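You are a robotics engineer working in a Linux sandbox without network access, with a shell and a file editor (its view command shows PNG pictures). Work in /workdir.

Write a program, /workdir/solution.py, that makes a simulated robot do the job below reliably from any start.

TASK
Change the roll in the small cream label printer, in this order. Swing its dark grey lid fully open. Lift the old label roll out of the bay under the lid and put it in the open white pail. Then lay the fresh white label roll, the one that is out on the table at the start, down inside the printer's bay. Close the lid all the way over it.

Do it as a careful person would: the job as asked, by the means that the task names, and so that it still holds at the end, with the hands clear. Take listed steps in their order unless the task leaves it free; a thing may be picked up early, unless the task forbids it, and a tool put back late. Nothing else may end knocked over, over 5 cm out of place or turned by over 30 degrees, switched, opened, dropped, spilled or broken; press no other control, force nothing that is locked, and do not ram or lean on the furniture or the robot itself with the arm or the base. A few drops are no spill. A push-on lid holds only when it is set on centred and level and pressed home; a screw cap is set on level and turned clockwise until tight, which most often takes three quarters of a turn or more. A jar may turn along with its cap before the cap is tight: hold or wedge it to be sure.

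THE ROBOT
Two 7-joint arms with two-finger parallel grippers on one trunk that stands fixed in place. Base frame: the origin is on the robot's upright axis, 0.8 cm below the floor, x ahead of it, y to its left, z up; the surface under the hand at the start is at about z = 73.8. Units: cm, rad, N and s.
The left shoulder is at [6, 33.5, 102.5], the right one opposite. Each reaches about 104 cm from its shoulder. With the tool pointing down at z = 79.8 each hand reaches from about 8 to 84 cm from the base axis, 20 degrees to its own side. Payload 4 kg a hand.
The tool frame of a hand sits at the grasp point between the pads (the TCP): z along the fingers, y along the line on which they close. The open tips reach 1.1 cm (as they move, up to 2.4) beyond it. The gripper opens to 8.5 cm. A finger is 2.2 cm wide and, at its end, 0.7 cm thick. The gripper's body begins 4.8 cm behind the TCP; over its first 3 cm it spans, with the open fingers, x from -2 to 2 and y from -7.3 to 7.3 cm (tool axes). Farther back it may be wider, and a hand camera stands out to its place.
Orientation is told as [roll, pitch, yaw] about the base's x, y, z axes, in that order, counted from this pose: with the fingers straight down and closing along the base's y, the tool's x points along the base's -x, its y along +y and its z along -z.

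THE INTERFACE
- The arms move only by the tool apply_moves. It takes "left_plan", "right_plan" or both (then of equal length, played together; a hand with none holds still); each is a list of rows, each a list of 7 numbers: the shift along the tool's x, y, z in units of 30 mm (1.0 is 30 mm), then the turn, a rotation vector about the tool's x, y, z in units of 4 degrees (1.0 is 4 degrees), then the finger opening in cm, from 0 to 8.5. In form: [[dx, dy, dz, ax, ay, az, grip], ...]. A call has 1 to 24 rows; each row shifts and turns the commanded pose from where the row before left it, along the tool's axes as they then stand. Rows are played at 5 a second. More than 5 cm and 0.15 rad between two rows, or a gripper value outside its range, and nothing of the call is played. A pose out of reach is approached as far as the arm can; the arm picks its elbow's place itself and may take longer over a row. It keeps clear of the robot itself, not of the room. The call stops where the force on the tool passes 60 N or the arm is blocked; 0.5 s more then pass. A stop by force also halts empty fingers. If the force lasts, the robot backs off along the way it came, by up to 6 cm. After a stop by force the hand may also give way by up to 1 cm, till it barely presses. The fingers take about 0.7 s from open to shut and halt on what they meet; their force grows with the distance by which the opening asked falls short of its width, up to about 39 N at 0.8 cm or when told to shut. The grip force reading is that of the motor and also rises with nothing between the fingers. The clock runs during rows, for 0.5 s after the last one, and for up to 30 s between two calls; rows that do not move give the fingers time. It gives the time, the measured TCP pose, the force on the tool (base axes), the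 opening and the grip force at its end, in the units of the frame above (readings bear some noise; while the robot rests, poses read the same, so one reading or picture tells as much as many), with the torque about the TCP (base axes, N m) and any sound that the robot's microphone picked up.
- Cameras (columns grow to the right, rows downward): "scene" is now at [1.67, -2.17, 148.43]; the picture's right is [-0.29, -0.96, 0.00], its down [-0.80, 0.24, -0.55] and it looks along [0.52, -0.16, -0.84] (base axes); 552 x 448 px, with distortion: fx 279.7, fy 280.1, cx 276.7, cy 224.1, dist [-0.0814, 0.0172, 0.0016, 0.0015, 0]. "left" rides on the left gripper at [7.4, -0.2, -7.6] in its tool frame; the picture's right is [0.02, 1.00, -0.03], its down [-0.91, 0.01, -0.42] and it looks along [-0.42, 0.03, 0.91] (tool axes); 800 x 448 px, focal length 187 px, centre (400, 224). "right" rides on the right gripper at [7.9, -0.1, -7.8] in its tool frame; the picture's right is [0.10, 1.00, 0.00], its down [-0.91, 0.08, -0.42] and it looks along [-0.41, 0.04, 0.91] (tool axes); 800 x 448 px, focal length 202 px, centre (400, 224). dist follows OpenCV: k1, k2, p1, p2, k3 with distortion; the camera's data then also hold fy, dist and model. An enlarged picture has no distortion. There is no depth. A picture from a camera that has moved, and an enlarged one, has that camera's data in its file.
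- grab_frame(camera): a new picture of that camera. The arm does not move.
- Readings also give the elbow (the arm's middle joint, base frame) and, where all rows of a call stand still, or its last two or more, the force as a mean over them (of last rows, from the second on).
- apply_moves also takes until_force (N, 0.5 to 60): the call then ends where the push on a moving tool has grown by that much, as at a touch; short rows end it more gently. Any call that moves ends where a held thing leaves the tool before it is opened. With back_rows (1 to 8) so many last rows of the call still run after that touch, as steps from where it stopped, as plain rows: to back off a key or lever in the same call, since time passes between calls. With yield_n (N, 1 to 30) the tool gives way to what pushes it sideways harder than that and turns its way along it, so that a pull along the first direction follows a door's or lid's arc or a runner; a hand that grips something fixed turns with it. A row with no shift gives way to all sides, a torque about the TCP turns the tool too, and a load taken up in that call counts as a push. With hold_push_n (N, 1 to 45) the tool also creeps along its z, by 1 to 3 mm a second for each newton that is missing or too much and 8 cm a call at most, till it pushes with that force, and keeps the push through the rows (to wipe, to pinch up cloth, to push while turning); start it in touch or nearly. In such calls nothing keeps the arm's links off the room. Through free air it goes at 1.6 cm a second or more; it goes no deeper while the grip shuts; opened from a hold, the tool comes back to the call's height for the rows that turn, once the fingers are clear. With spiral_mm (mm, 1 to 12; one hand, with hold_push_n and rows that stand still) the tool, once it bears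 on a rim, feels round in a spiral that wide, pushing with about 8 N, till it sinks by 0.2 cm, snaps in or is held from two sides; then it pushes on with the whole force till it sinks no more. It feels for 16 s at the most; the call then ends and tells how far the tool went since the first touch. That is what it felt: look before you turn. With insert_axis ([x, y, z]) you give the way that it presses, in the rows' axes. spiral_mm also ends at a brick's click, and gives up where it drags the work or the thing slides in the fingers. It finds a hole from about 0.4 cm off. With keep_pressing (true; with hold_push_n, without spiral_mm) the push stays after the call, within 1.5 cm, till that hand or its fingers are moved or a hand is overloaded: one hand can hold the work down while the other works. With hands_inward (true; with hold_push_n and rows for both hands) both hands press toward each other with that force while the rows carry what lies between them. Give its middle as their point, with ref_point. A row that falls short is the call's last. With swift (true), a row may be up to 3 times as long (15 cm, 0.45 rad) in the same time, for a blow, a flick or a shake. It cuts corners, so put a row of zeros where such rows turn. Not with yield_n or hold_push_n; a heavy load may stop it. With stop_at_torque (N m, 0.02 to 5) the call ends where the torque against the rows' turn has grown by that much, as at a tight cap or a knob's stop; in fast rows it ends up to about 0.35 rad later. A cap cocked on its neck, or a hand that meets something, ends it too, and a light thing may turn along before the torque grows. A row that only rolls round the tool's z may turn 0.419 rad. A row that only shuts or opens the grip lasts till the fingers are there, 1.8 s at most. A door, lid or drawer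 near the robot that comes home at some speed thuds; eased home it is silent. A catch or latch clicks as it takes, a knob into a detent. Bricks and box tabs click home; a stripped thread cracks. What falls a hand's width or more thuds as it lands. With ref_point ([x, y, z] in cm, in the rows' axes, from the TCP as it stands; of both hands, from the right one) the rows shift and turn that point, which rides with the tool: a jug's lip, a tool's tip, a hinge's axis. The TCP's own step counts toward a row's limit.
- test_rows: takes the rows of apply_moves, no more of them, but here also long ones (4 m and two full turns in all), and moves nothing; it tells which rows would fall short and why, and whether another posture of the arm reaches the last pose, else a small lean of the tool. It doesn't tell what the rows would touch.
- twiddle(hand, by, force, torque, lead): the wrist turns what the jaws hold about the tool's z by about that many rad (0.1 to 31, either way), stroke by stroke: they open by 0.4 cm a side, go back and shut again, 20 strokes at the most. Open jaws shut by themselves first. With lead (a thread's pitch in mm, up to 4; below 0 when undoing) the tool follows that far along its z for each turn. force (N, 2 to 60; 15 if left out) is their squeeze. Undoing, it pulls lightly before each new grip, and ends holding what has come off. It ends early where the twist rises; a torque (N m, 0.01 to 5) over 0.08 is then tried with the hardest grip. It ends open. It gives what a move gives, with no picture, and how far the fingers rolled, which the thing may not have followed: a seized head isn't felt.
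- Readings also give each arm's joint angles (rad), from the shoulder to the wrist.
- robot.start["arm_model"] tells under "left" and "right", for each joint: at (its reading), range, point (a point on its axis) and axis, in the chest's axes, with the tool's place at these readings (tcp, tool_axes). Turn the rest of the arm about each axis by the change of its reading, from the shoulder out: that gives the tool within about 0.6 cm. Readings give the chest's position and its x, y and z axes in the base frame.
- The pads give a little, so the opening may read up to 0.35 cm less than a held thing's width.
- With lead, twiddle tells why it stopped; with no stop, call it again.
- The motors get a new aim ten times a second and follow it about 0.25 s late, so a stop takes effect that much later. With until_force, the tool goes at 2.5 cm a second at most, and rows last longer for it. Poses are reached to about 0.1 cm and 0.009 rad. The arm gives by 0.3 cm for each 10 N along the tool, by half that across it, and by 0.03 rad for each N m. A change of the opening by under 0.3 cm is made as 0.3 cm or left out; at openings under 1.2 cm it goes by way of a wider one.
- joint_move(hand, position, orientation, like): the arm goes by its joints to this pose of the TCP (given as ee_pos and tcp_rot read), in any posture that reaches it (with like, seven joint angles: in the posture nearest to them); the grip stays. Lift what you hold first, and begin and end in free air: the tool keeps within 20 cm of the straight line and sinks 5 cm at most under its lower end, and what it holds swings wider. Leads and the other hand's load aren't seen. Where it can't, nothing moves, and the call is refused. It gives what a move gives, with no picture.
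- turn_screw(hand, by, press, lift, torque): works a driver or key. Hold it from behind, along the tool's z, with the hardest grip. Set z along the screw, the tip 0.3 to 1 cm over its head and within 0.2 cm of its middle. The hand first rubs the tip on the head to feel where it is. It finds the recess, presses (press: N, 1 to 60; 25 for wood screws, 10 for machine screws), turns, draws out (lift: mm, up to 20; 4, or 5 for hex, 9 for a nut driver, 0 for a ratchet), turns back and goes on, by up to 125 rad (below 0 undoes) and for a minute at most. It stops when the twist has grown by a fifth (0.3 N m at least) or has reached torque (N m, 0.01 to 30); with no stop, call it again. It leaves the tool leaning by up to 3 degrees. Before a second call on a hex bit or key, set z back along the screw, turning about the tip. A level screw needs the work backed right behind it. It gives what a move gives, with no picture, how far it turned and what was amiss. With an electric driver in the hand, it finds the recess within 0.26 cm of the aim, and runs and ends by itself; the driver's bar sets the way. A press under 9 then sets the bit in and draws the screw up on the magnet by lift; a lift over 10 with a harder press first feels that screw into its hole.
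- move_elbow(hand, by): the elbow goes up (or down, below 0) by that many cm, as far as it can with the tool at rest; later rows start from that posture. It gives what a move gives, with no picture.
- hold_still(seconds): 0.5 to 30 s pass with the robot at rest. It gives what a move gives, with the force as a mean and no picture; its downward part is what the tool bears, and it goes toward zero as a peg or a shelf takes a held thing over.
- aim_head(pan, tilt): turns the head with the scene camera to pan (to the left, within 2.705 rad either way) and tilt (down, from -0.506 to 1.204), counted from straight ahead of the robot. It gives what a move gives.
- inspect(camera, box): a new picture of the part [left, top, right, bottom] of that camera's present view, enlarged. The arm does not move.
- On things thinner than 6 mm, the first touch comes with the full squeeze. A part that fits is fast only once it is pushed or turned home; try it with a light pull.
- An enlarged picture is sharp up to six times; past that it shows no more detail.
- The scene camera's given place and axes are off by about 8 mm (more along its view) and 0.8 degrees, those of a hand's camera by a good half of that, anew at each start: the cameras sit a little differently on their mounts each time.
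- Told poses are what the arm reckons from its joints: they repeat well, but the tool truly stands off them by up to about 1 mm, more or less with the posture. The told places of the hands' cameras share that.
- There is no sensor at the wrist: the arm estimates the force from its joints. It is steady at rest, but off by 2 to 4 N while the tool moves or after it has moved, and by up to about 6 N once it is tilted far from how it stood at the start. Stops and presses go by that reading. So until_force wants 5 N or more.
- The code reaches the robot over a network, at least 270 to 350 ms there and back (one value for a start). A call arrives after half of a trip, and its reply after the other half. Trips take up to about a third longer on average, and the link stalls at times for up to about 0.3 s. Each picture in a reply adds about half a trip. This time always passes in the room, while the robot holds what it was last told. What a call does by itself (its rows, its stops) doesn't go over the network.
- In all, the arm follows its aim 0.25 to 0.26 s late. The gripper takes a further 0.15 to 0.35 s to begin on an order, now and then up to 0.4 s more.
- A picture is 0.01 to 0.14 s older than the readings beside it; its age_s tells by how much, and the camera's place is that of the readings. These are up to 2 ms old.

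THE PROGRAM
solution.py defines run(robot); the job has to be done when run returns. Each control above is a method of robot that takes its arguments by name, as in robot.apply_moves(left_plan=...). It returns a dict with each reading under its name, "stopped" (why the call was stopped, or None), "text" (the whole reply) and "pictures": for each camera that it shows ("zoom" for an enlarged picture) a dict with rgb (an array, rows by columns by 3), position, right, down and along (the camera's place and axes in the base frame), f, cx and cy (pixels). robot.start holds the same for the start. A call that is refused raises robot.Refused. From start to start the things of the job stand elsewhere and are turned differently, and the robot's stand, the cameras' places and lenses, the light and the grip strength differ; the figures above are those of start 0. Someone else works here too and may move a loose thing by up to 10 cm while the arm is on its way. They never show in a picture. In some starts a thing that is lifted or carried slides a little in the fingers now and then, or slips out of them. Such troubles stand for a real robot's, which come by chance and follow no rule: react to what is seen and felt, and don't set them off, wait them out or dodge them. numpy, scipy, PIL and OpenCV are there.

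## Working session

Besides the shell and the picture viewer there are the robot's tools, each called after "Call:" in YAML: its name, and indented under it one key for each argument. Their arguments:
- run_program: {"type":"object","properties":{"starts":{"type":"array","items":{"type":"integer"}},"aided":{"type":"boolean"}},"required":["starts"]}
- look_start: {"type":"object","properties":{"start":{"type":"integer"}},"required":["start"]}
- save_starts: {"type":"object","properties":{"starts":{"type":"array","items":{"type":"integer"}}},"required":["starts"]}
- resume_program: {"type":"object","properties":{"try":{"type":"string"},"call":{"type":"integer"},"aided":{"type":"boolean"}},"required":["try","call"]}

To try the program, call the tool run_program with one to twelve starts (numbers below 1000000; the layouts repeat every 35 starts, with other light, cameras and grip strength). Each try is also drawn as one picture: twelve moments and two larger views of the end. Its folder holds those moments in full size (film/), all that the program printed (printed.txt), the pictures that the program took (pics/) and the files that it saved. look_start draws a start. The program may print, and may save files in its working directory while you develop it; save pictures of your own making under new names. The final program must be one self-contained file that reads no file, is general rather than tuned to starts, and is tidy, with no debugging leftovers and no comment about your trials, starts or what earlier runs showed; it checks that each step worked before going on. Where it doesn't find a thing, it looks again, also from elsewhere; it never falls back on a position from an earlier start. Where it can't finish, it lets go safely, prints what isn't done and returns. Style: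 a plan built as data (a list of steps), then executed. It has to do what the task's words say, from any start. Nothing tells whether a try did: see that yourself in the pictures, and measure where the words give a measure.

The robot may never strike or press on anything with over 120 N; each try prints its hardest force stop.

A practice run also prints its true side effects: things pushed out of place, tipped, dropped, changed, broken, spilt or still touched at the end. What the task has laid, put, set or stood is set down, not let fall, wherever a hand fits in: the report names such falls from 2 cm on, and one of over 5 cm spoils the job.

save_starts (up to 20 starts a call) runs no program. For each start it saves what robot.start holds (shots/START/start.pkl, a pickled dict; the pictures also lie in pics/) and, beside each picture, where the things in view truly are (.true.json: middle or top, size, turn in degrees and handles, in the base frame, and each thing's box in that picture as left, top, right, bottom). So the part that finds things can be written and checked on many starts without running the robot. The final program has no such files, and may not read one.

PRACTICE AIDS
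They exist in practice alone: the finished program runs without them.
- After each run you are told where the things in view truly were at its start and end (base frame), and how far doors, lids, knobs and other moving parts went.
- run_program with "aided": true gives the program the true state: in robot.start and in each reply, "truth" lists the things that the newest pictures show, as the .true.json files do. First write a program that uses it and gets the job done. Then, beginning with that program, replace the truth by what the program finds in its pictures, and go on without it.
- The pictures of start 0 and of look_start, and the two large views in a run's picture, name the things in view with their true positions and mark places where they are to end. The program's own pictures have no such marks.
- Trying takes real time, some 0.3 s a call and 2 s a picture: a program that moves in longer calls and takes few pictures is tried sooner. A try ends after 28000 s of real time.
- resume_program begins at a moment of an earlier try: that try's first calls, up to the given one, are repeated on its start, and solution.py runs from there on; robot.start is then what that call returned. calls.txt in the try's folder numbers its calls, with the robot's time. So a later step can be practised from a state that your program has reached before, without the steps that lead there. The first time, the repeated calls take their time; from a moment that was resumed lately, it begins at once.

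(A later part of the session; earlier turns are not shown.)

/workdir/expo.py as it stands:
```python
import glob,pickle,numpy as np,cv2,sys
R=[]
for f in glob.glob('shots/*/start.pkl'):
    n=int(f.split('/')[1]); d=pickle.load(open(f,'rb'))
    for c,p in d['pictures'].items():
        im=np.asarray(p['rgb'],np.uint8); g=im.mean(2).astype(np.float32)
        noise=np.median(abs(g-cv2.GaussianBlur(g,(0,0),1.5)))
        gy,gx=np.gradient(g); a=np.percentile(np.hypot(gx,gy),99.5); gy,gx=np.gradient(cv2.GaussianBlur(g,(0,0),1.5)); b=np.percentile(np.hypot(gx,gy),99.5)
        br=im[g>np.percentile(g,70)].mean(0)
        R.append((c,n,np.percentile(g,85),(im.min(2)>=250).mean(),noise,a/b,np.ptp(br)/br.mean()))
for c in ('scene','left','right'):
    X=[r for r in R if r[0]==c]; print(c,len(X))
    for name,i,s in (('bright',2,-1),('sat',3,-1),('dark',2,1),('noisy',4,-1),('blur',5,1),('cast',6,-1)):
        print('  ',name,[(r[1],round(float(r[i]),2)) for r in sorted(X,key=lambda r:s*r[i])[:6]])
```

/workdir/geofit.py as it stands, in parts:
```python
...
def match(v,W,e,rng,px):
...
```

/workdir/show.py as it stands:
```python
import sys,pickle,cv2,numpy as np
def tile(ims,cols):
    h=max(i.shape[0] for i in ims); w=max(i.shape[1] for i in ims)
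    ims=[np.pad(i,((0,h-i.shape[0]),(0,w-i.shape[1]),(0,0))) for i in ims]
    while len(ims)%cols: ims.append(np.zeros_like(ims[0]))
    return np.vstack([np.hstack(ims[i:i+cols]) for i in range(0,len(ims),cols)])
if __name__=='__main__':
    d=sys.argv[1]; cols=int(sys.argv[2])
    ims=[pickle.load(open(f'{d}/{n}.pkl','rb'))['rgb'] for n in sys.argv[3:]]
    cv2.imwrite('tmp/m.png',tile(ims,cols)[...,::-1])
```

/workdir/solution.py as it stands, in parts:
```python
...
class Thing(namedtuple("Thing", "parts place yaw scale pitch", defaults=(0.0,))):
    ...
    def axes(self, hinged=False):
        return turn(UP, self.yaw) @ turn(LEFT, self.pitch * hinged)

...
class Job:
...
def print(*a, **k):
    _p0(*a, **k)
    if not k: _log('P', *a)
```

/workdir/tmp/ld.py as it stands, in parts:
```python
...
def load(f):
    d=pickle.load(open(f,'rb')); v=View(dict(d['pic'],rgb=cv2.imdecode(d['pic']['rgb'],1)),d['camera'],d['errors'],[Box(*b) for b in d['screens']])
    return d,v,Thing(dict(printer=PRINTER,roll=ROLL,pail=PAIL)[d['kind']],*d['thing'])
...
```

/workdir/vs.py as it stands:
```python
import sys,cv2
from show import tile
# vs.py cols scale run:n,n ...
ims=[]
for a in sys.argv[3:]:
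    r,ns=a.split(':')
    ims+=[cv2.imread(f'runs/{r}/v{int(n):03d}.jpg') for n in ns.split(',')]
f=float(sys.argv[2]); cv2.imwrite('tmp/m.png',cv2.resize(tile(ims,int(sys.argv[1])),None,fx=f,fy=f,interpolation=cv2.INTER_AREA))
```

```bash
cd /workdir && python3 expo.py
```

```text
scene 135
   bright [(200, 254.67), (235, 252.67), (211, 245.0), (267, 241.33), (21, 240.67), (34, 238.67)]
   sat [(200, 0.3), (235, 0.16), (211, 0.09), (271, 0.05), (291, 0.05), (210, 0.05)]
   dark [(9, 141.33), (224, 158.33), (3, 164.67), (17, 166.0), (298, 170.67), (5, 171.67)]
   noisy [(232, 2.14), (268, 2.04), (241, 2.03), (0, 2.01), (24, 2.01), (279, 2.0)]
   blur [(250, 1.85), (294, 1.85), (270, 1.86), (700034, 1.86), (34, 1.87), (274, 1.88)]
   cast [(284, 0.24), (10, 0.23), (208, 0.22), (238, 0.19), (294, 0.18), (245, 0.17)]
left 135
   bright [(269, 254.33), (291, 254.0), (226, 243.33), (285, 242.33), (227, 240.33), (237, 237.33)]
   sat [(269, 0.23), (291, 0.23), (227, 0.07), (264, 0.04), (285, 0.03), (284, 0.02)]
   dark [(9, 137.67), (700034, 151.0), (252, 153.0), (214, 153.67), (288, 159.33), (3, 163.33)]
   noisy [(208, 1.88), (250, 1.82), (21, 1.78), (240, 1.77), (225, 1.76), (213, 1.74)]
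   blur [(9, 1.53), (262, 1.54), (211, 1.55), (233, 1.63), (265, 1.63), (20, 1.63)]
   cast [(223, 0.23), (235, 0.23), (260, 0.2), (12, 0.19), (218, 0.18), (202, 0.18)]
right 135
   bright [(268, 251.67), (700034, 250.67), (271, 250.0), (237, 248.33), (246, 247.33), (264, 245.67)]
   sat [(268, 0.11), (271, 0.1), (700034, 0.09), (264, 0.08), (246, 0.07), (237, 0.05)]
   dark [(285, 138.67), (287, 156.67), (9, 157.67), (252, 160.0), (225, 166.0), (245, 167.67)]
   noisy [(1, 1.85), (254, 1.8), (288, 1.78), (241, 1.78), (282, 1.72), (292, 1.71)]
   blur [(17, 1.54), (214, 1.56), (296, 1.57), (285, 1.58), (29, 1.6), (255, 1.6)]
   cast [(265, 0.27), (260, 0.26), (208, 0.25), (297, 0.22), (26, 0.22), (292, 0.21)]
```

Call:
run_program:
  starts: [200,235,211,269,291,227,285,284,208,260,271,265]

```text
start 200: the program ran to its end; ended at 277 s after 160 calls; force stops 0; side effects: none; picture: runs/032_start200/film.png
truly, at the start (base frame, cm): printer lid middle [74.0, -0.6, 95.4], turned to 20.7 degrees (shut 0.0, open 105.0); label roll middle [72.3, -0.5, 87.7], turned -5.0 degrees; small pail middle [28.2, -47.8, 89.7], turned 135.0 degrees; label roll middle [50.5, 32.2, 85.7], turned 62.0 degrees; print key middle [63.1, -2.7, 91.4], slid to -0.0 (shut 0.0, open 0.3); printer switch middle [63.7, 3.3, 91.4], turned to -12.0 degrees (shut -12.0, open 12.0); label printer middle [67.3, 0.0, 86.7], turned -95.0 degrees
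truly, at the end (base frame, cm): printer lid middle [74.0, -0.6, 95.4], turned to 20.7 degrees (shut 0.0, open 105.0); label roll middle [72.3, -0.5, 87.7], turned -5.0 degrees; small pail middle [28.2, -47.8, 89.7], turned 135.0 degrees; label roll middle [50.5, 32.2, 85.7], turned 62.0 degrees; printer roll bay top [72.9, -0.5, 83.9], turned -95.0 degrees; sealer arm middle [83.5, -47.4, 103.1], turned to -22.0 degrees (shut -22.0, open 0.0); bag sealer middle [66.7, -45.2, 88.1], turned -95.0 degrees
truly, parts that move: printer lid turns from 0 (shut) to 105 (open) degrees: 20.7 at the start, 20.7 to 20.7 on the way, 20.7 at the end; print key slides from 0 (shut) to 3 (open) mm: -0 at the start, -0 to -0 on the way, -0 at the end; printer switch turns from -12 (shut) to 12 (open) degrees: -12 at the start, -12 to -12 on the way, -12 at the end; sealer arm turns from -22 (shut) to 0 (open) degrees: -22 at the start, -22 to -22 on the way, -22 at the end
Trying to find the fresh roll: the fresh roll is nowhere to be seen.
Trying to find the fresh roll: the fresh roll is nowhere to be seen.
Trying to find the fresh roll: the fresh roll is nowhere to be seen.
Trying to find the fresh roll: the fresh roll is nowhere to be seen.
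Trying to find the fresh roll: the fresh roll is nowhere to be seen.
Not done: find the fresh roll; swing the lid fully open; put the old roll in the pail; lay the fresh roll in the bay; close the lid; take the hands away

start 235: the program ran to its end; ended at 405 s after 196 calls; force stops 0; side effects: none; picture: runs/032_start235/film.png
truly, at the start (base frame, cm): printer lid middle [74.0, -0.6, 95.4], turned to 20.7 degrees (shut 0.0, open 105.0); label roll middle [72.3, -0.5, 87.7], turned -5.0 degrees; small pail middle [28.2, -47.8, 89.7], turned 135.0 degrees; label roll middle [50.5, 32.2, 85.7], turned 62.0 degrees; printer switch middle [63.7, 3.2, 91.4], turned to -12.0 degrees (shut -12.0, open 12.0); print key middle [63.1, -2.7, 91.4], slid to -0.0 (shut 0.0, open 0.3); label printer middle [67.3, -0.1, 86.7], turned -95.0 degrees
truly, at the end (base frame, cm): printer lid middle [73.3, -0.8, 93.3], turned to -0.0 degrees (shut 0.0, open 105.0); label roll middle [28.2, -47.7, 86.7], turned -16.0 degrees; small pail middle [28.2, -47.8, 89.7], turned 135.0 degrees; label roll middle [72.3, -0.6, 87.8], turned -4.0 degrees; printer roll bay top [73.3, -0.8, 83.9], turned -95.0 degrees; sealer arm middle [83.5, -47.4, 103.1], turned to -22.0 degrees (shut -22.0, open 0.0); bag sealer middle [66.7, -45.2, 88.1], turned -95.0 degrees
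truly, parts that move: printer lid turns from 0 (shut) to 105 (open) degrees: 20.7 at the start, -0 to 105 on the way, -0 at the end; printer switch turns from -12 (shut) to 12 (open) degrees: -12 at the start, -12 to -12 on the way, -12 at the end; print key slides from 0 (shut) to 3 (open) mm: -0 at the start, -0 to -0 on the way, -0 at the end; sealer arm turns from -22 (shut) to 0 (open) degrees: -22 at the start, -22 to -22 on the way, -22 at the end
The roll is changed.

start 211: the program ran to its end; ended at 414 s after 195 calls; force stops 0; side effects: none; picture: runs/032_start211/film.png
truly, at the start (base frame, cm): printer lid middle [80.8, -6.4, 92.7], turned to 7.9 degrees (shut 0.0, open 105.0); label roll middle [79.9, -6.3, 86.3], turned -7.0 degrees; small pail middle [35.4, -34.6, 88.3], turned -108.0 degrees; label roll middle [60.9, 18.3, 84.4], turned 145.0 degrees; printer switch middle [71.5, -2.4, 90.0], turned to -12.0 degrees (shut -12.0, open 12.0); print key middle [70.7, -8.2, 90.0], slid to -0.0 (shut 0.0, open 0.3)
truly, at the end (base frame, cm): printer lid middle [80.8, -6.5, 91.8], turned to -0.0 degrees (shut 0.0, open 105.0); label roll middle [35.7, -34.7, 85.3], turned 179.0 degrees; small pail middle [35.4, -34.6, 88.3], turned -108.0 degrees; label roll middle [80.6, -6.6, 86.4], turned 173.0 degrees; printer roll bay top [80.8, -6.5, 82.6], turned -97.0 degrees; sealer arm middle [89.4, -53.1, 101.5], turned to -22.0 degrees (shut -22.0, open 0.0)
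truly, parts that move: printer lid turns from 0 (shut) to 105 (open) degrees: 7.9 at the start, -0 to 105 on the way, -0 at the end; printer switch turns from -12 (shut) to 12 (open) degrees: -12 at the start, -12 to -12 on the way, -12 at the end; print key slides from 0 (shut) to 3 (open) mm: -0 at the start, -0 to -0 on the way, -0 at the end; sealer arm turns from -22 (shut) to 0 (open) degrees: -22 at the start, -22 to -22 on the way, -22 at the end
The roll is changed.

start 269: the program ran to its end; ended at 384 s after 185 calls; force stops 1, the hardest at 71 N; side effects: none; picture: runs/032_start269/film.png
truly, at the start (base frame, cm): printer lid middle [73.3, 1.1, 81.9], turned to 6.7 degrees (shut 0.0, open 105.0); label roll middle [72.5, 1.1, 76.3], turned -4.0 degrees; small pail middle [36.3, -15.8, 78.1], turned -135.0 degrees; label roll middle [40.4, 18.8, 74.5], turned -132.0 degrees; print key middle [64.4, -1.0, 79.6], slid to -0.0 (shut 0.0, open 0.3); printer switch middle [64.8, 4.3, 79.6], turned to -12.0 degrees (shut -12.0, open 12.0)
truly, at the end (base frame, cm): printer lid middle [73.3, 1.2, 81.3], turned to -0.0 degrees (shut 0.0, open 105.0); label roll middle [36.9, -15.5, 75.4], turned -165.0 degrees; small pail middle [36.3, -15.8, 78.1], turned -135.0 degrees; printer roll bay top [73.3, 1.2, 72.9], turned -93.0 degrees; sealer arm middle [83.2, -40.4, 90.0], turned to -22.0 degrees (shut -22.0, open 0.0)
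truly, parts that move: printer lid turns from 0 (shut) to 105 (open) degrees: 6.7 at the start, -0 to 105 on the way, -0 at the end; print key slides from 0 (shut) to 3 (open) mm: -0 at the start, -0 to -0 on the way, -0 at the end; printer switch turns from -12 (shut) to 12 (open) degrees: -12 at the start, -12 to -12 on the way, -12 at the end; sealer arm turns from -22 (shut) to 0 (open) degrees: -22 at the start, -22 to -22 on the way, -22 at the end
The roll is changed.

start 291: the program ran to its end; ended at 420 s after 200 calls; force stops 0; side effects: none; picture: runs/032_start291/film.png
truly, at the start (base frame, cm): printer lid middle [77.9, 11.9, 92.1], turned to -0.0 degrees (shut 0.0, open 105.0); small pail middle [33.5, -34.8, 88.5], turned -65.0 degrees; label roll middle [43.5, 37.9, 84.6], turned -176.0 degrees; printer switch middle [68.5, 14.9, 90.2], turned to -12.0 degrees (shut -12.0, open 12.0); print key middle [68.4, 8.9, 90.2], slid to -0.0 (shut 0.0, open 0.3); label printer middle [72.3, 11.9, 85.6], turned -90.0 degrees
truly, at the end (base frame, cm): printer lid middle [78.4, 12.1, 92.1], turned to -0.0 degrees (shut 0.0, open 105.0); label roll middle [33.4, -34.8, 85.5], turned 179.0 degrees; small pail middle [33.5, -34.8, 88.5], turned -65.0 degrees
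truly, parts that move: printer lid turns from 0 (shut) to 105 (open) degrees: -0 at the start, -0 to 105 on the way, -0 at the end; printer switch turns from -12 (shut) to 12 (open) degrees: -12 at the start, -12 to -12 on the way, -12 at the end; print key slides from 0 (shut) to 3 (open) mm: -0 at the start, -0 to -0 on the way, -0 at the end; sealer arm turns from -22 (shut) to 0 (open) degrees: -22 at the start, -22 to -22 on the way, -22 at the end
The roll is changed.

start 227: the program ran to its end; ended at 399 s after 194 calls; force stops 0; side effects: none; picture: runs/032_start227/film.png
truly, at the start (base frame, cm): printer lid middle [71.4, 1.0, 83.6], turned to 16.2 degrees (shut 0.0, open 105.0); label roll middle [70.2, 1.1, 77.1], turned -1.0 degrees; small pail middle [31.2, -20.2, 78.9], turned -106.0 degrees; label roll middle [62.2, 13.1, 75.4], turned -166.0 degrees; printer switch middle [62.4, 3.9, 80.4], turned to -12.0 degrees (shut -12.0, open 12.0); print key middle [62.2, -1.4, 80.4], slid to -0.0 (shut 0.0, open 0.3)
truly, at the end (base frame, cm): printer lid middle [71.1, 1.3, 82.1], turned to -0.0 degrees (shut 0.0, open 105.0); label roll middle [31.9, -20.0, 76.2], turned -166.0 degrees; small pail middle [31.2, -20.2, 78.9], turned -106.0 degrees; printer roll bay top [71.1, 1.3, 73.8], turned -90.0 degrees; sealer arm middle [82.6, -39.8, 90.7], turned to -22.0 degrees (shut -22.0, open 0.0)
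truly, parts that move: printer lid turns from 0 (shut) to 105 (open) degrees: 16.2 at the start, -0 to 105 on the way, -0 at the end; printer switch turns from -12 (shut) to 12 (open) degrees: -12 at the start, -12 to -12 on the way, -12 at the end; print key slides from 0 (shut) to 3 (open) mm: -0 at the start, -0 to -0 on the way, -0 at the end; sealer arm turns from -22 (shut) to 0 (open) degrees: -22 at the start, -22 to -22 on the way, -22 at the end
Trying to close the lid: the printer isn't where it was.
The roll is changed.

start 285: the program ran to its end; ended at 385 s after 189 calls; force stops 0; side effects: none; picture: runs/032_start285/film.png
truly, at the start (base frame, cm): printer lid middle [72.4, 17.0, 80.3], turned to 11.5 degrees (shut 0.0, open 105.0); label roll middle [71.4, 16.9, 74.5], turned 6.0 degrees; small pail middle [40.5, -0.2, 76.2], turned -17.0 degrees; label roll middle [46.9, 40.2, 72.8], turned 123.0 degrees; printer switch middle [63.5, 18.6, 77.7], turned to -12.0 degrees (shut -12.0, open 12.0); print key middle [64.0, 13.5, 77.7], slid to -0.0 (shut 0.0, open 0.3)
truly, at the end (base frame, cm): printer lid middle [72.3, 17.1, 79.3], turned to -0.0 degrees (shut 0.0, open 105.0); label roll middle [40.4, -0.2, 73.6], turned -159.0 degrees; small pail middle [40.6, -0.1, 76.2], turned -17.0 degrees; printer roll bay top [72.3, 17.1, 71.2], turned -84.0 degrees
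truly, parts that move: printer lid turns from 0 (shut) to 105 (open) degrees: 11.5 at the start, -0 to 105 on the way, -0 at the end; printer switch turns from -12 (shut) to 12 (open) degrees: -12 at the start, -12 to -12 on the way, -12 at the end; print key slides from 0 (shut) to 3 (open) mm: -0 at the start, -0 to -0 on the way, -0 at the end; sealer arm turns from -22 (shut) to 0 (open) degrees: -22 at the start, -22 to -22 on the way, -22 at the end
The roll is changed.

start 284: the program ran to its end; ended at 433 s after 202 calls; force stops 0; side effects: none; picture: runs/032_start284/film.png
truly, at the start (base frame, cm): printer lid middle [72.8, -1.7, 88.9], turned to -0.0 degrees (shut 0.0, open 105.0); small pail middle [31.8, -29.1, 85.4], turned -27.0 degrees; label roll middle [28.6, 16.1, 81.5], turned 85.0 degrees; print key middle [63.3, -3.5, 87.0], slid to -0.0 (shut 0.0, open 0.3); printer switch middle [64.0, 2.3, 87.0], turned to -12.0 degrees (shut -12.0, open 12.0)
truly, at the end (base frame, cm): printer lid middle [73.2, -1.7, 88.9], turned to -0.0 degrees (shut 0.0, open 105.0); label roll middle [32.2, -29.0, 82.4], turned -175.0 degrees; small pail middle [31.8, -29.0, 85.4], turned -27.0 degrees; label roll middle [72.8, -1.7, 83.5], turned 174.0 degrees; printer roll bay top [73.2, -1.7, 79.7], turned -96.0 degrees; sealer arm middle [81.8, -47.5, 98.4], turned to -22.0 degrees (shut -22.0, open 0.0); bag sealer middle [65.6, -44.9, 83.8], turned -96.0 degrees
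truly, parts that move: printer lid turns from 0 (shut) to 105 (open) degrees: -0 at the start, -0 to 105 on the way, -0 at the end; print key slides from 0 (shut) to 3 (open) mm: -0 at the start, -0 to -0 on the way, -0 at the end; printer switch turns from -12 (shut) to 12 (open) degrees: -12 at the start, -12 to -12 on the way, -12 at the end; sealer arm turns from -22 (shut) to 0 (open) degrees: -22 at the start, -22 to -22 on the way, -22 at the end
The roll is changed.

start 208: the program ran to its end; ended at 375 s after 183 calls; force stops 0; side effects: none; picture: runs/032_start208/film.png
truly, at the start (base frame, cm): printer lid middle [71.4, 7.0, 81.2], turned to 12.4 degrees (shut 0.0, open 105.0); label roll middle [70.4, 6.9, 75.2], turned 3.0 degrees; small pail middle [39.3, -36.0, 76.9], turned 168.0 degrees; label roll middle [37.5, 21.1, 73.4], turned -106.0 degrees; printer switch middle [62.4, 9.1, 78.4], turned to -12.0 degrees (shut -12.0, open 12.0); print key middle [62.7, 3.9, 78.4], slid to -0.0 (shut 0.0, open 0.3)
truly, at the end (base frame, cm): printer lid middle [70.9, 7.0, 80.1], turned to -0.0 degrees (shut 0.0, open 105.0); label roll middle [40.0, -36.0, 74.3], turned 178.0 degrees; small pail middle [39.3, -36.0, 76.9], turned 168.0 degrees; printer roll bay top [70.9, 7.0, 71.8], turned -87.0 degrees
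truly, parts that move: printer lid turns from 0 (shut) to 105 (open) degrees: 12.4 at the start, -0 to 105 on the way, -0 at the end; printer switch turns from -12 (shut) to 12 (open) degrees: -12 at the start, -12 to -12 on the way, -12 at the end; print key slides from 0 (shut) to 3 (open) mm: -0 at the start, -0 to -0 on the way, -0 at the end; sealer arm turns from -22 (shut) to 0 (open) degrees: -22 at the start, -22 to -22 on the way, -22 at the end
The roll is changed.

start 260: the program ran to its end; ended at 413 s after 206 calls; force stops 0; side effects: none; picture: runs/032_start260/film.png
truly, at the start (base frame, cm): printer lid middle [78.6, 4.2, 79.4], turned to -0.0 degrees (shut 0.0, open 105.0); small pail middle [40.3, -25.3, 76.3], turned 103.0 degrees; label roll middle [46.4, 21.0, 72.9], turned 46.0 degrees; print key middle [70.3, 1.8, 77.8], slid to -0.0 (shut 0.0, open 0.3)
truly, at the end (base frame, cm): printer lid middle [78.8, 4.3, 79.4], turned to -0.0 degrees (shut 0.0, open 105.0); label roll middle [40.3, -25.4, 73.7], turned -173.0 degrees; small pail middle [40.3, -25.3, 76.3], turned 103.0 degrees; printer roll bay top [78.8, 4.3, 71.3], turned -90.0 degrees
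truly, parts that move: printer lid turns from 0 (shut) to 105 (open) degrees: -0 at the start, -0 to 105 on the way, -0 at the end; print key slides from 0 (shut) to 3 (open) mm: -0 at the start, -0 to -0 on the way, -0 at the end; printer switch turns from -12 (shut) to 12 (open) degrees: -12 at the start, -12 to -12 on the way, -12 at the end; sealer arm turns from -22 (shut) to 0 (open) degrees: -22 at the start, -22 to -22 on the way, -22 at the end
The roll is changed.

start 271: the program ran to its end; ended at 377 s after 189 calls; force stops 0; side effects: none; picture: runs/032_start271/film.png
truly, at the start (base frame, cm): printer lid middle [75.4, 5.3, 82.0], turned to 9.2 degrees (shut 0.0, open 105.0); label roll middle [74.5, 5.3, 76.2], turned 0.0 degrees; small pail middle [42.3, -8.2, 78.0], turned -104.0 degrees; label roll middle [41.5, 33.4, 74.5], turned 42.0 degrees; printer switch middle [66.7, 8.0, 79.5], turned to -12.0 degrees (shut -12.0, open 12.0)
truly, at the end (base frame, cm): printer lid middle [75.4, 5.6, 81.1], turned to -0.0 degrees (shut 0.0, open 105.0); label roll middle [42.7, -8.0, 75.3], turned -163.0 degrees; small pail middle [42.3, -8.2, 78.0], turned -104.0 degrees; printer roll bay top [75.4, 5.6, 72.9], turned -89.0 degrees
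truly, parts that move: printer lid turns from 0 (shut) to 105 (open) degrees: 9.2 at the start, -0 to 105 on the way, -0 at the end; printer switch turns from -12 (shut) to 12 (open) degrees: -12 at the start, -12 to -12 on the way, -12 at the end; print key slides from 0 (shut) to 3 (open) mm: -0 at the start, -0 to -0 on the way, -0 at the end; sealer arm turns from -22 (shut) to 0 (open) degrees: -22 at the start, -22 to -22 on the way, -22 at the end
The roll is changed.

start 265: the program ran to its end; ended at 404 s after 195 calls; force stops 0; side effects: none; picture: runs/032_start265/film.png
truly, at the start (base frame, cm): printer lid middle [74.2, -0.2, 90.4], turned to 10.8 degrees (shut 0.0, open 105.0); label roll middle [73.2, -0.1, 83.9], turned -2.0 degrees; small pail middle [30.4, -24.2, 85.8], turned -178.0 degrees; label roll middle [31.0, 12.0, 82.0], turned -90.0 degrees; print key middle [64.5, -2.6, 87.5], slid to -0.0 (shut 0.0, open 0.3); printer switch middle [64.8, 3.1, 87.5], turned to -12.0 degrees (shut -12.0, open 12.0)
truly, at the end (base frame, cm): printer lid middle [74.0, -0.2, 89.3], turned to -0.0 degrees (shut 0.0, open 105.0); label roll middle [30.8, -24.0, 83.0], turned -169.0 degrees; small pail middle [30.4, -24.2, 85.8], turned -178.0 degrees; label roll middle [73.4, -0.1, 84.0], turned -1.0 degrees; printer roll bay top [74.0, -0.2, 80.3], turned -91.0 degrees; sealer arm middle [85.8, -44.5, 98.6], turned to -22.0 degrees (shut -22.0, open 0.0)
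truly, parts that move: printer lid turns from 0 (shut) to 105 (open) degrees: 10.8 at the start, -0 to 105 on the way, -0 at the end; print key slides from 0 (shut) to 3 (open) mm: -0 at the start, -0 to -0 on the way, -0 at the end; printer switch turns from -12 (shut) to 12 (open) degrees: -12 at the start, -12 to -12 on the way, -12 at the end; sealer arm turns from -22 (shut) to 0 (open) degrees: -22 at the start, -22 to -22 on the way, -22 at the end
The roll is changed.
```

```bash
cd /workdir; echo 200; grep ' V ' runs/032_start200/log.txt | grep spot | head -22 | cut -c1-110; echo 269; grep -E 'press_lid_home' runs/032_start269/log.txt | sed -E 's/ q \[[^]]*\]//' | cut -c1-230; echo 227; grep -n -E 'lower_lid|swing|press_lid| P |back_off|lid_is' runs/032_start227/log.txt | tail -42 | sed -E 's/ q \[[^]]*\]//' | cut -c1-150; grep ' V ' runs/032_start227/log.txt | tail -14 | cut -c1-120
```

```text
200
81 V 20 spot/sweep/sight scene pail sup 0.85 [ 27.7 -47.7  82.3] yaw 0.0 s 1.082 p 0.0
81 V 21 spot/sweep/sight scene pail sup 0.27 [ 31.8 -58.2  82.3] yaw 0.0 s 1.082 p 0.0
81 V 22 spot/sweep/sight scene pail sup 0.36 [ 28.4 -48.9  82.3] yaw 0.0 s 1.082 p 0.0
81 V 23 spot/sweep/sight scene pail sup 0.41 [79.  -5.  82.3] yaw 0.0 s 1.082 p 0.0
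81 V 24 spot/sweep/sight scene pail sup 0.32 [ 52.9 -68.8  82.3] yaw 0.0 s 1.082 p 0.0
81 V 25 spot/sweep/sight scene pail sup 0.38 [78.3 -5.  82.3] yaw 0.0 s 1.082 p 0.0
88 V 26 spot/sweep/sight scene roll sup 0.44 [60.7  0.6 85.7] yaw 68.7 s 1.082 p 90.0
88 V 27 spot/sweep/sight scene roll sup 0.56 [83.1 -3.9 85.6] yaw 174.6 s 1.082 p 90.0
88 V 28 spot/sweep/sight scene roll sup 0.50 [63.8 -2.1 85.8] yaw 174.9 s 1.082 p 90.0
88 V 29 spot/sweep/sight scene roll sup 0.54 [76.4 -3.6 87.9] yaw 262.0 s 1.082 p 90.0
88 V 30 spot/sweep/sight scene roll sup 0.62 [60.1  2.1 86.1] yaw 257.5 s 1.082 p 90.0
88 V 31 spot/sweep/sight scene roll sup 0.61 [50.2 32.3 86. ] yaw 167.7 s 1.082 p 0.0
103 V 32 spot/sweep/sight scene roll sup 0.45 [83.1 -3.9 85.7] yaw 226.1 s 1.082 p 90.0
103 V 33 spot/sweep/sight scene roll sup 0.25 [63.2  2.2 85.6] yaw 77.5 s 1.082 p 90.0
103 V 34 spot/sweep/sight scene roll sup 0.59 [59.6 -1.8 86.3] yaw 249.6 s 1.082 p 90.0
103 V 35 spot/sweep/sight scene roll sup 0.27 [78.5 -1.4 85.7] yaw 86.3 s 1.082 p 90.0
103 V 36 spot/sweep/sight scene roll sup 0.00 [83.6  1.3 85.7] yaw 0.0 s 1.082 p 0.0
103 V 37 spot/sweep/sight scene roll sup 0.48 [59.6  2.6 85.8] yaw 285.5 s 1.082 p 90.0
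116 V 38 spot/sweep/sight scene roll sup 0.45 [77.3  1.1 86.1] yaw 113.4 s 1.082 p 90.0
116 V 39 spot/sweep/sight scene roll sup 0.21 [63.7  2.8 85.7] yaw 75.6 s 1.082 p 90.0
116 V 40 spot/sweep/sight scene roll sup 0.11 [83.5 -1.9 85.6] yaw 29.6 s 1.082 p 90.0
116 V 41 spot/sweep/sight scene roll sup 0.00 [64.  -2.  85.8] yaw 174.2 s 1.082 p 90.0
269
348 M _run_code/press_lid_home/grip l [57.1  4.5 94.9] F [0 2 3] w 0.0 39
351 M press_lid_home/approach/travel l [70.   1.4 89.4] F [0 1 0] w 0.0 40
351 V 63 press_lid_home/approach/confirmed left printer sup 0.97 [78.9  0.9 79.6] yaw -2.6 s 0.958 p 7.5
351 V 64 press_lid_home/approach/confirmed left printer sup 0.97 [78.9  0.9 79.6] yaw -2.6 s 0.958 p 7.5
353 M press_lid_home/approach/go l [70.1  1.3 89.4] F [0 2 0] w 0.0 40
355 M press_lid_home/go l [70.   1.4 86.4] F [-1  1  1] w 0.0 41
358 M press_lid_home/press l [69.8  1.5 85. ] F [-1  2  2] w 0.0 40 !stopped in row 10 (left hand): the force on the tool changed by as much as was asked; the commanded 
360 M press_lid_home/press l [69.8  1.5 84.9] F [-3  2  4] w 0.0 41 !stopped in row 10 (left hand): the force on the tool changed by as much as was asked; the commanded 
364 M press_lid_home/press l [69.8  1.5 84.9] F [-3  3  5] w 0.0 41 !stopped in row 14 (left hand): the force on the tool changed by as much as was asked; the commanded 
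368 M press_lid_home/press l [69.5  1.6 84.5] F [-4  3  4] w 0.0 40 !heard: click !stops so far: 1, the hardest at 71 N !stopped in row 18 (left hand): the force on the tool passed its limit at 71 N (the readings are from
370 M press_lid_home/nudge l [69.7  1.5 89.4] F [-2  1  2] w 0.0 40 !stops so far: 1, the hardest at 71 N
372 M _run_code/press_lid_home/grip l [69.7  1.5 89.3] F [-2  2  1] w 8.53 0 !stops so far: 1, the hardest at 71 N
227
51:128 M swing/seize/grip l [70.9  1.2 92.8] F [-2  0  0] w 3.8 69
52:133 M raise_lid/swing l [80.9  1.1 92.9] F [-4  0  6] w 3.8 69
53:135 M raise_lid/swing/grip l [81.2  1.2 92.8] F [0 0 3] w 5.25 0
54:137 M raise_lid/swing/nudge l [78.2  1.1 98.7] F [-1  0  2] w 5.25 0
147:309 M lower_lid/swing/grip l [64.8  2.6 96.1] F [0 0 1] w 5.25 0
148:311 M swing/approach/travel l [77.1  1.2 99.3] F [0 0 0] w 5.25 0
149:311 V 59 swing/approach/confirmed left printer sup 0.53 [76.2  2.6 80.3] yaw -0.5 s 0.955 p 99.8
150:311 V 60 swing/approach/confirmed left printer sup 0.53 [76.2  2.6 80.3] yaw -0.5 s 0.955 p 99.8
151:311 P Trying to close the lid: the printer isn't where it was.
152:313 M back_off/nudge l [ 77.    1.3 104.4] F [0 0 1] w 5.25 0
155:319 M lower_lid/swing/grip l [55.   4.7 95.6] F [1 0 0] w 5.25 0
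156:322 M swing/approach/travel l [77.9  1.1 99. ] F [0 0 4] w 5.25 0
157:322 V 62 swing/approach/confirmed left printer sup 0.91 [76.7  1.2 80.3] yaw -0.6 s 0.955 p 104.7
158:322 V 63 swing/approach/confirmed left printer sup 0.91 [76.7  1.2 80.3] yaw -0.6 s 0.955 p 104.7
159:323 M swing/approach/go l [78.   1.2 99.1] F [0 0 5] w 5.25 0
160:327 M lower_lid/swing/go l [80.9  1.2 92.8] F [1 0 1] w 5.25 0
161:329 M swing/seize/grip l [80.9  1.2 92.8] F [ 1 -2  1] w 3.8 69
162:334 M lower_lid/swing l [70.9  1.2 92.6] F [ 5 -2  2] w 3.8 70
163:336 M lower_lid/swing/grip l [70.8  1.2 92.6] F [ 0 -1  1] w 5.2 0
164:338 M lower_lid/swing/nudge l [67.8  1.4 98.7] F [ 0 -1  1] w 5.2 0
167:343 M lower_lid/swing/grip l [55.   4.6 95.6] F [-1  1  2] w 5.2 0
168:346 M swing/approach/travel l [66.4  1.2 98. ] F [1 0 3] w 5.2 0
169:346 V 65 swing/approach/confirmed left printer sup 0.90 [76.7  1.2 80.3] yaw -0.5 s 0.955 p 52.4
170:346 V 66 swing/approach/confirmed left printer sup 0.90 [76.7  1.2 80.3] yaw -0.5 s 0.955 p 52.4
171:347 M swing/approach/go l [66.7  1.3 97.9] F [1 1 2] w 5.2 0
172:351 M lower_lid/swing/go l [69.5  1.3 91.9] F [ 0 -1  2] w 5.2 0
173:353 M swing/seize/grip l [69.6  1.2 91.9] F [ 1 -2  3] w 3.8 69
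174:357 M lower_lid/swing l [64.2  1.3 85.8] F [-1 -2  6] w 3.8 69
175:360 M lower_lid/swing/grip l [64.1  1.3 85.6] F [ 0 -1  2] w 5.2 0
176:362 M lower_lid/swing/nudge l [61.1  1.5 91.3] F [-1  0  2] w 5.2 0
179:368 M _run_code/press_lid_home/grip l [55.   4.6 95.7] F [ 1 -1  2] w 0.0 49
180:370 M press_lid_home/approach/travel l [68.2  1.3 90.5] F [1 0 2] w 0.0 49
181:370 V 68 press_lid_home/approach/confirmed left printer sup 0.95 [76.7  1.3 80.3] yaw -0.3 s 0.955 p 10.1
182:370 V 69 press_lid_home/approach/confirmed left printer sup 0.95 [76.7  1.3 80.3] yaw -0.3 s 0.955 p 10.1
183:372 M press_lid_home/approach/go l [68.2  1.3 90.6] F [0 0 3] w 0.0 49
184:375 M press_lid_home/go l [68.1  1.4 87.4] F [0 0 3] w 0.0 49
185:377 M press_lid_home/press l [67.9  1.6 85.8] F [0 0 4] w 0.0 60 !stopped in row 11 (left hand): the force on the tool changed by as much as was a
186:380 M press_lid_home/press l [67.8  1.5 85.8] F [-1  0  5] w 0.0 60 !stopped in row 10 (left hand): the force on the tool changed by as much as wa
187:384 M press_lid_home/press l [67.7  1.6 85.4] F [-2  0  6] w 0.0 60 !heard: click !stopped in row 14 (left hand): the force on the tool changed by
188:386 M press_lid_home/nudge l [67.7  1.6 90.2] F [-1  0  3] w 0.0 49
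189:388 M _run_code/press_lid_home/grip l [67.7  1.6 90.3] F [-1  0  3] w 8.53 0
194:399 P The roll is changed.
301 V 57 find/look/sight left printer sup 0.84 [76.7  1.2 80.3] yaw -0.5 s 0.955 p 99.8
306 V 58 fresh_roll_is_in_bay/look/sight left roll sup 0.89 [71.3  1.2 77.3] yaw 90.0 s 0.955 p 90.0
311 V 59 swing/approach/confirmed left printer sup 0.53 [76.2  2.6 80.3] yaw -0.5 s 0.955 p 99.8
311 V 60 swing/approach/confirmed left printer sup 0.53 [76.2  2.6 80.3] yaw -0.5 s 0.955 p 99.8
316 V 61 find/look/sight left printer sup 0.77 [76.7  1.1 80.3] yaw -0.6 s 0.955 p 104.7
322 V 62 swing/approach/confirmed left printer sup 0.91 [76.7  1.2 80.3] yaw -0.6 s 0.955 p 104.7
322 V 63 swing/approach/confirmed left printer sup 0.91 [76.7  1.2 80.3] yaw -0.6 s 0.955 p 104.7
340 V 64 find/look/sight left printer sup 0.93 [76.6  1.2 80.3] yaw -0.5 s 0.955 p 52.4
346 V 65 swing/approach/confirmed left printer sup 0.90 [76.7  1.2 80.3] yaw -0.5 s 0.955 p 52.4
346 V 66 swing/approach/confirmed left printer sup 0.90 [76.7  1.2 80.3] yaw -0.5 s 0.955 p 52.4
364 V 67 find/look/sight left printer sup 0.85 [76.7  1.2 80.3] yaw -0.3 s 0.955 p 10.1
370 V 68 press_lid_home/approach/confirmed left printer sup 0.95 [76.7  1.3 80.3] yaw -0.3 s 0.955 p 10.1
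370 V 69 press_lid_home/approach/confirmed left printer sup 0.95 [76.7  1.3 80.3] yaw -0.3 s 0.955 p 10.1
390 V 70 find/look/sight left printer sup 0.82 [76.7  1.2 80.3] yaw -0.3 s 0.955 p 0.2
```

View /workdir/shots/200/pics/000_scene.png

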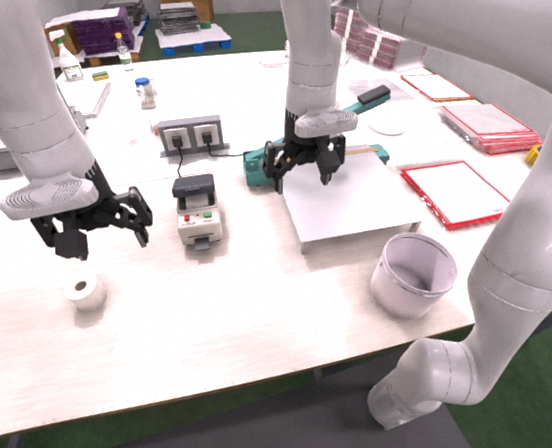

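```bash
cd /workdir && for s in 235 211 269 291 227; do echo $s; grep ' V ' runs/032_start$s/log.txt | grep -E ' roll ' | grep -v regauge | cut -c1-105 | awk '{k=$4 $8; if(k!=p)print; p=k}'; done; python3 vs.py 3 0.6 032_start200:31,20,30 032_start227:57,61,60
```

```text
235
77 V 17 spot/sweep/sight scene roll sup 0.50 [82.8 -3.9 85.5] yaw 84.2 s 1.082 p 0.0
77 V 19 spot/sweep/sight scene roll sup 0.35 [59.9 -1.6 85.8] yaw 251.8 s 1.082 p 90.0
77 V 20 spot/sweep/sight scene roll sup 0.34 [76.1 -0.6 87.2] yaw 84.2 s 1.082 p 90.0
77 V 21 spot/sweep/sight scene roll sup 0.16 [79.9  2.1 85.5] yaw 95.6 s 1.082 p 0.0
77 V 22 spot/sweep/sight scene roll sup 0.91 [50.2 32.3 86. ] yaw -6.0 s 1.082 p 0.0
155 V 32 find/look/sight right roll sup 0.91 [72.5 -0.7 87.7] yaw 86.0 s 1.082 p 90.0
160 V 33 take/approach/confirmed right roll sup 0.94 [72.5 -0.6 87.7] yaw 86.0 s 1.082 p 90.0
210 V 44 old_roll_is_in_pail/look/sight right roll sup 0.86 [ 28.1 -47.8  86.6] yaw 253.3 s 1.082 p 90.0
219 V 45 find/look/sight left roll sup 0.98 [50.5 32.2 85.6] yaw -4.2 s 1.082 p 0.0
227 V 46 take_by_side/approach/confirmed left roll sup 0.86 [50.6 32.2 85.5] yaw -3.9 s 1.082 p 0.0
251 V 48 find/look/sight left roll sup 0.91 [50.4 31.9 86.1] yaw 269.6 s 1.082 p 90.0
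278 V 51 take/approach/confirmed left roll sup 0.88 [50.5 32.  86.1] yaw 269.7 s 1.082 p 90.0
331 V 62 fresh_roll_is_in_bay/look/sight right roll sup 0.92 [72.2 -0.6 87.7] yaw 86.0 s 1.082 p 90.0
211
88 V 21 spot/sweep/sight scene roll sup 0.37 [70.8 -8.2 84.4] yaw 260.7 s 1.064 p 90.0
88 V 22 spot/sweep/sight scene roll sup 0.33 [67.5 -2.6 84.7] yaw 103.5 s 1.064 p 90.0
88 V 23 spot/sweep/sight scene roll sup 0.88 [60.8 18.1 84.5] yaw 8.6 s 1.064 p 0.0
166 V 33 find/look/sight right roll sup 0.95 [79.9 -6.5 86.5] yaw 83.5 s 1.064 p 90.0
171 V 34 take/approach/confirmed right roll sup 0.93 [80.  -6.4 86.4] yaw 83.5 s 1.064 p 90.0
220 V 45 old_roll_is_in_pail/look/sight right roll sup 0.92 [ 35.6 -34.7  85.4] yaw 89.2 s 1.064 p 90.0
229 V 46 find/look/sight left roll sup 0.99 [60.8 18.2 84.5] yaw 6.0 s 1.064 p 0.0
236 V 47 take_by_side/approach/confirmed left roll sup 0.84 [60.9 18.3 84.4] yaw 8.1 s 1.064 p 0.0
260 V 49 find/look/sight left roll sup 0.90 [60.6 18.1 85. ] yaw 269.5 s 1.064 p 90.0
282 V 51 find/look/sight left roll sup 0.91 [60.6 18.1 85. ] yaw 269.4 s 1.064 p 90.0
287 V 52 take/approach/confirmed left roll sup 0.84 [60.6 18.2 84.9] yaw 269.3 s 1.064 p 90.0
336 V 63 fresh_roll_is_in_bay/look/sight right roll sup 0.92 [80.5 -6.6 86.5] yaw 83.4 s 1.064 p 90.0
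269
76 V 16 spot/sweep/sight scene roll sup 0.89 [40.3 18.8 74.8] yaw 3.3 s 0.958 p 0.0
155 V 26 find/look/sight right roll sup 0.93 [72.6  1.2 76.5] yaw 87.1 s 0.958 p 90.0
160 V 27 take/approach/confirmed right roll sup 0.95 [72.6  1.2 76.4] yaw 87.0 s 0.958 p 90.0
206 V 38 old_roll_is_in_pail/look/sight right roll sup 0.91 [ 36.8 -15.6  75.6] yaw 105.0 s 0.958 p 90.0
215 V 39 find/look/sight left roll sup 0.98 [40.5 18.7 74.9] yaw 5.5 s 0.958 p 0.0
223 V 40 take_by_side/approach/confirmed left roll sup 0.71 [40.5 18.9 74.9] yaw 6.9 s 0.958 p 0.0
247 V 42 find/look/sight left roll sup 0.92 [41.5 19.4 75.2] yaw -90.1 s 0.958 p 90.0
256 V 44 find/look/sight left roll sup 0.93 [41.5 19.4 75.3] yaw -90.1 s 0.958 p 90.0
261 V 45 take/approach/confirmed left roll sup 0.86 [41.6 19.4 75.3] yaw -90.2 s 0.958 p 90.0
299 V 56 fresh_roll_is_in_bay/look/sight left roll sup 0.94 [72.5  1.1 76.7] yaw 87.1 s 0.958 p 90.0
291
77 V 16 spot/sweep/sight scene roll sup 0.15 [84.5 10.8 84.4] yaw 56.1 s 1.072 p 90.0
77 V 17 spot/sweep/sight scene roll sup 0.56 [69.   9.4 84.6] yaw -0.4 s 1.072 p 90.0
77 V 18 spot/sweep/sight scene roll sup 0.30 [64.9 14.3 84.9] yaw 286.1 s 1.072 p 90.0
77 V 19 spot/sweep/sight scene roll sup 0.92 [43.3 38.  84.8] yaw 0.9 s 1.072 p 0.0
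192 V 32 find/look/sight right roll sup 0.96 [77.5 12.1 86.6] yaw 90.8 s 1.072 p 90.0
197 V 33 take/approach/confirmed right roll sup 0.92 [77.6 12.2 86.6] yaw 90.9 s 1.072 p 90.0
248 V 44 old_roll_is_in_pail/look/sight right roll sup 0.90 [ 33.3 -34.8  85.5] yaw 88.7 s 1.072 p 90.0
257 V 45 find/look/sight left roll sup 0.99 [43.4 37.9 84.6] yaw 3.7 s 1.072 p 0.0
265 V 46 take_by_side/approach/confirmed left roll sup 0.82 [43.5 38.  84.5] yaw 0.1 s 1.072 p 0.0
289 V 48 find/look/sight left roll sup 0.93 [43.5 38.  85.1] yaw 449.8 s 1.072 p 90.0
299 V 50 find/look/sight left roll sup 0.92 [43.4 38.  85.1] yaw 449.8 s 1.072 p 90.0
304 V 51 take/approach/confirmed left roll sup 0.85 [43.5 38.  85.2] yaw 449.9 s 1.072 p 90.0
346 V 62 fresh_roll_is_in_bay/look/sight left roll sup 0.93 [77.6 12.2 86.6] yaw 270.7 s 1.072 p 90.0
227
76 V 16 spot/sweep/sight scene roll sup 0.60 [62.   6.7 75.6] yaw 98.6 s 0.955 p 90.0
76 V 17 spot/sweep/sight scene roll sup 0.58 [58.7 12.6 75.6] yaw 269.3 s 0.955 p 90.0
76 V 18 spot/sweep/sight scene roll sup 0.92 [62.3 13.1 75.4] yaw -1.5 s 0.955 p 0.0
159 V 28 find/look/sight right roll sup 0.93 [70.5  1.2 77.3] yaw 89.3 s 0.955 p 90.0
165 V 29 take/approach/confirmed right roll sup 0.95 [70.6  1.3 77.3] yaw 89.3 s 0.955 p 90.0
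211 V 40 old_roll_is_in_pail/look/sight right roll sup 0.85 [ 31.9 -20.1  76.3] yaw 103.9 s 0.955 p 90.0
221 V 41 find/look/sight left roll sup 0.99 [62.2 13.1 75.4] yaw -1.4 s 0.955 p 0.0
229 V 42 take_by_side/approach/confirmed left roll sup 0.95 [62.2 13.1 75.4] yaw 1.1 s 0.955 p 0.0
252 V 44 find/look/sight left roll sup 0.94 [53.8 19.3 75.9] yaw 450.3 s 0.955 p 90.0
261 V 46 find/look/sight left roll sup 0.93 [53.7 19.2 75.9] yaw 450.3 s 0.955 p 90.0
266 V 47 take/approach/confirmed left roll sup 0.86 [53.8 19.2 75.8] yaw 450.1 s 0.955 p 90.0
306 V 58 fresh_roll_is_in_bay/look/sight left roll sup 0.89 [71.3  1.2 77.3] yaw 90.0 s 0.955 p 90.0
```

View /workdir/tmp/m.png

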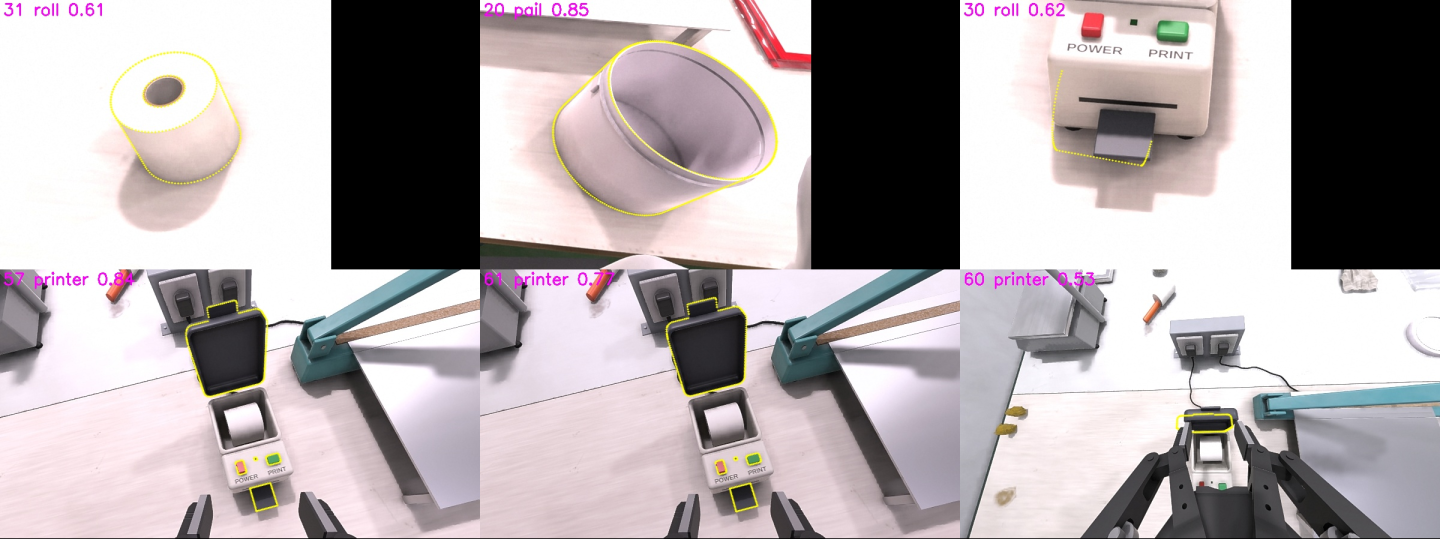

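```bash
cd /workdir && python3 - <<'EOF'
import glob,re,numpy as np,pickle
A=[]
for f in sorted(sum([glob.glob(f'runs/{p}*/log.txt') for p in ('020','021','026','032')],[])):
    for l in open(f):
        m=re.match(r'\d+ V (\d+) find/look/sight (\w+) printer sup (\S+) .* p (\S+)',l)
        if m and float(m[4])>80: A.append((float(m[4]),float(m[3]),f[5:-8],m[1]))
A.sort(); print(len(A),A[:8],A[-3:]); print(sorted(A,key=lambda a:a[1])[:6])
import solution as S
class R: start=pickle.load(open('shots/200/start.pkl','rb'))
j=S.Job(R)
for h in j.hands: print(h.rest.place,h.rest.axes[:,0],h.rest.axes[:,2])
EOF
```

```text
189 [(99.8, 0.84, '032_start227', '57'), (100.6, 0.85, '032_start227', '45'), (104.0, 0.77, '032_start227', '25'), (104.4, 0.77, '032_start208', '23'), (104.4, 0.77, '032_start208', '24'), (104.4, 0.77, '032_start208', '55'), (104.5, 0.76, '032_start208', '43'), (104.5, 0.76, '032_start285', '30')] [(106.8, 0.74, '026_start121', '62'), (106.9, 0.75, '026_start121', '30'), (107.2, 0.74, '026_start121', '31')]
[(104.9, 0.74, '021_start38', '30'), (106.8, 0.74, '026_start121', '62'), (107.2, 0.74, '026_start121', '31'), (105.2, 0.75, '020_start63', '69'), (106.7, 0.75, '026_start121', '50'), (106.9, 0.75, '026_start121', '30')]
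[ 51.    51.87 116.9 ] [ 0.99 -0.01  0.16] [ 0.16  0.07 -0.99]
[ 51.   -51.9  116.89] [0.99 0.01 0.16] [ 0.16 -0.07 -0.99]
```

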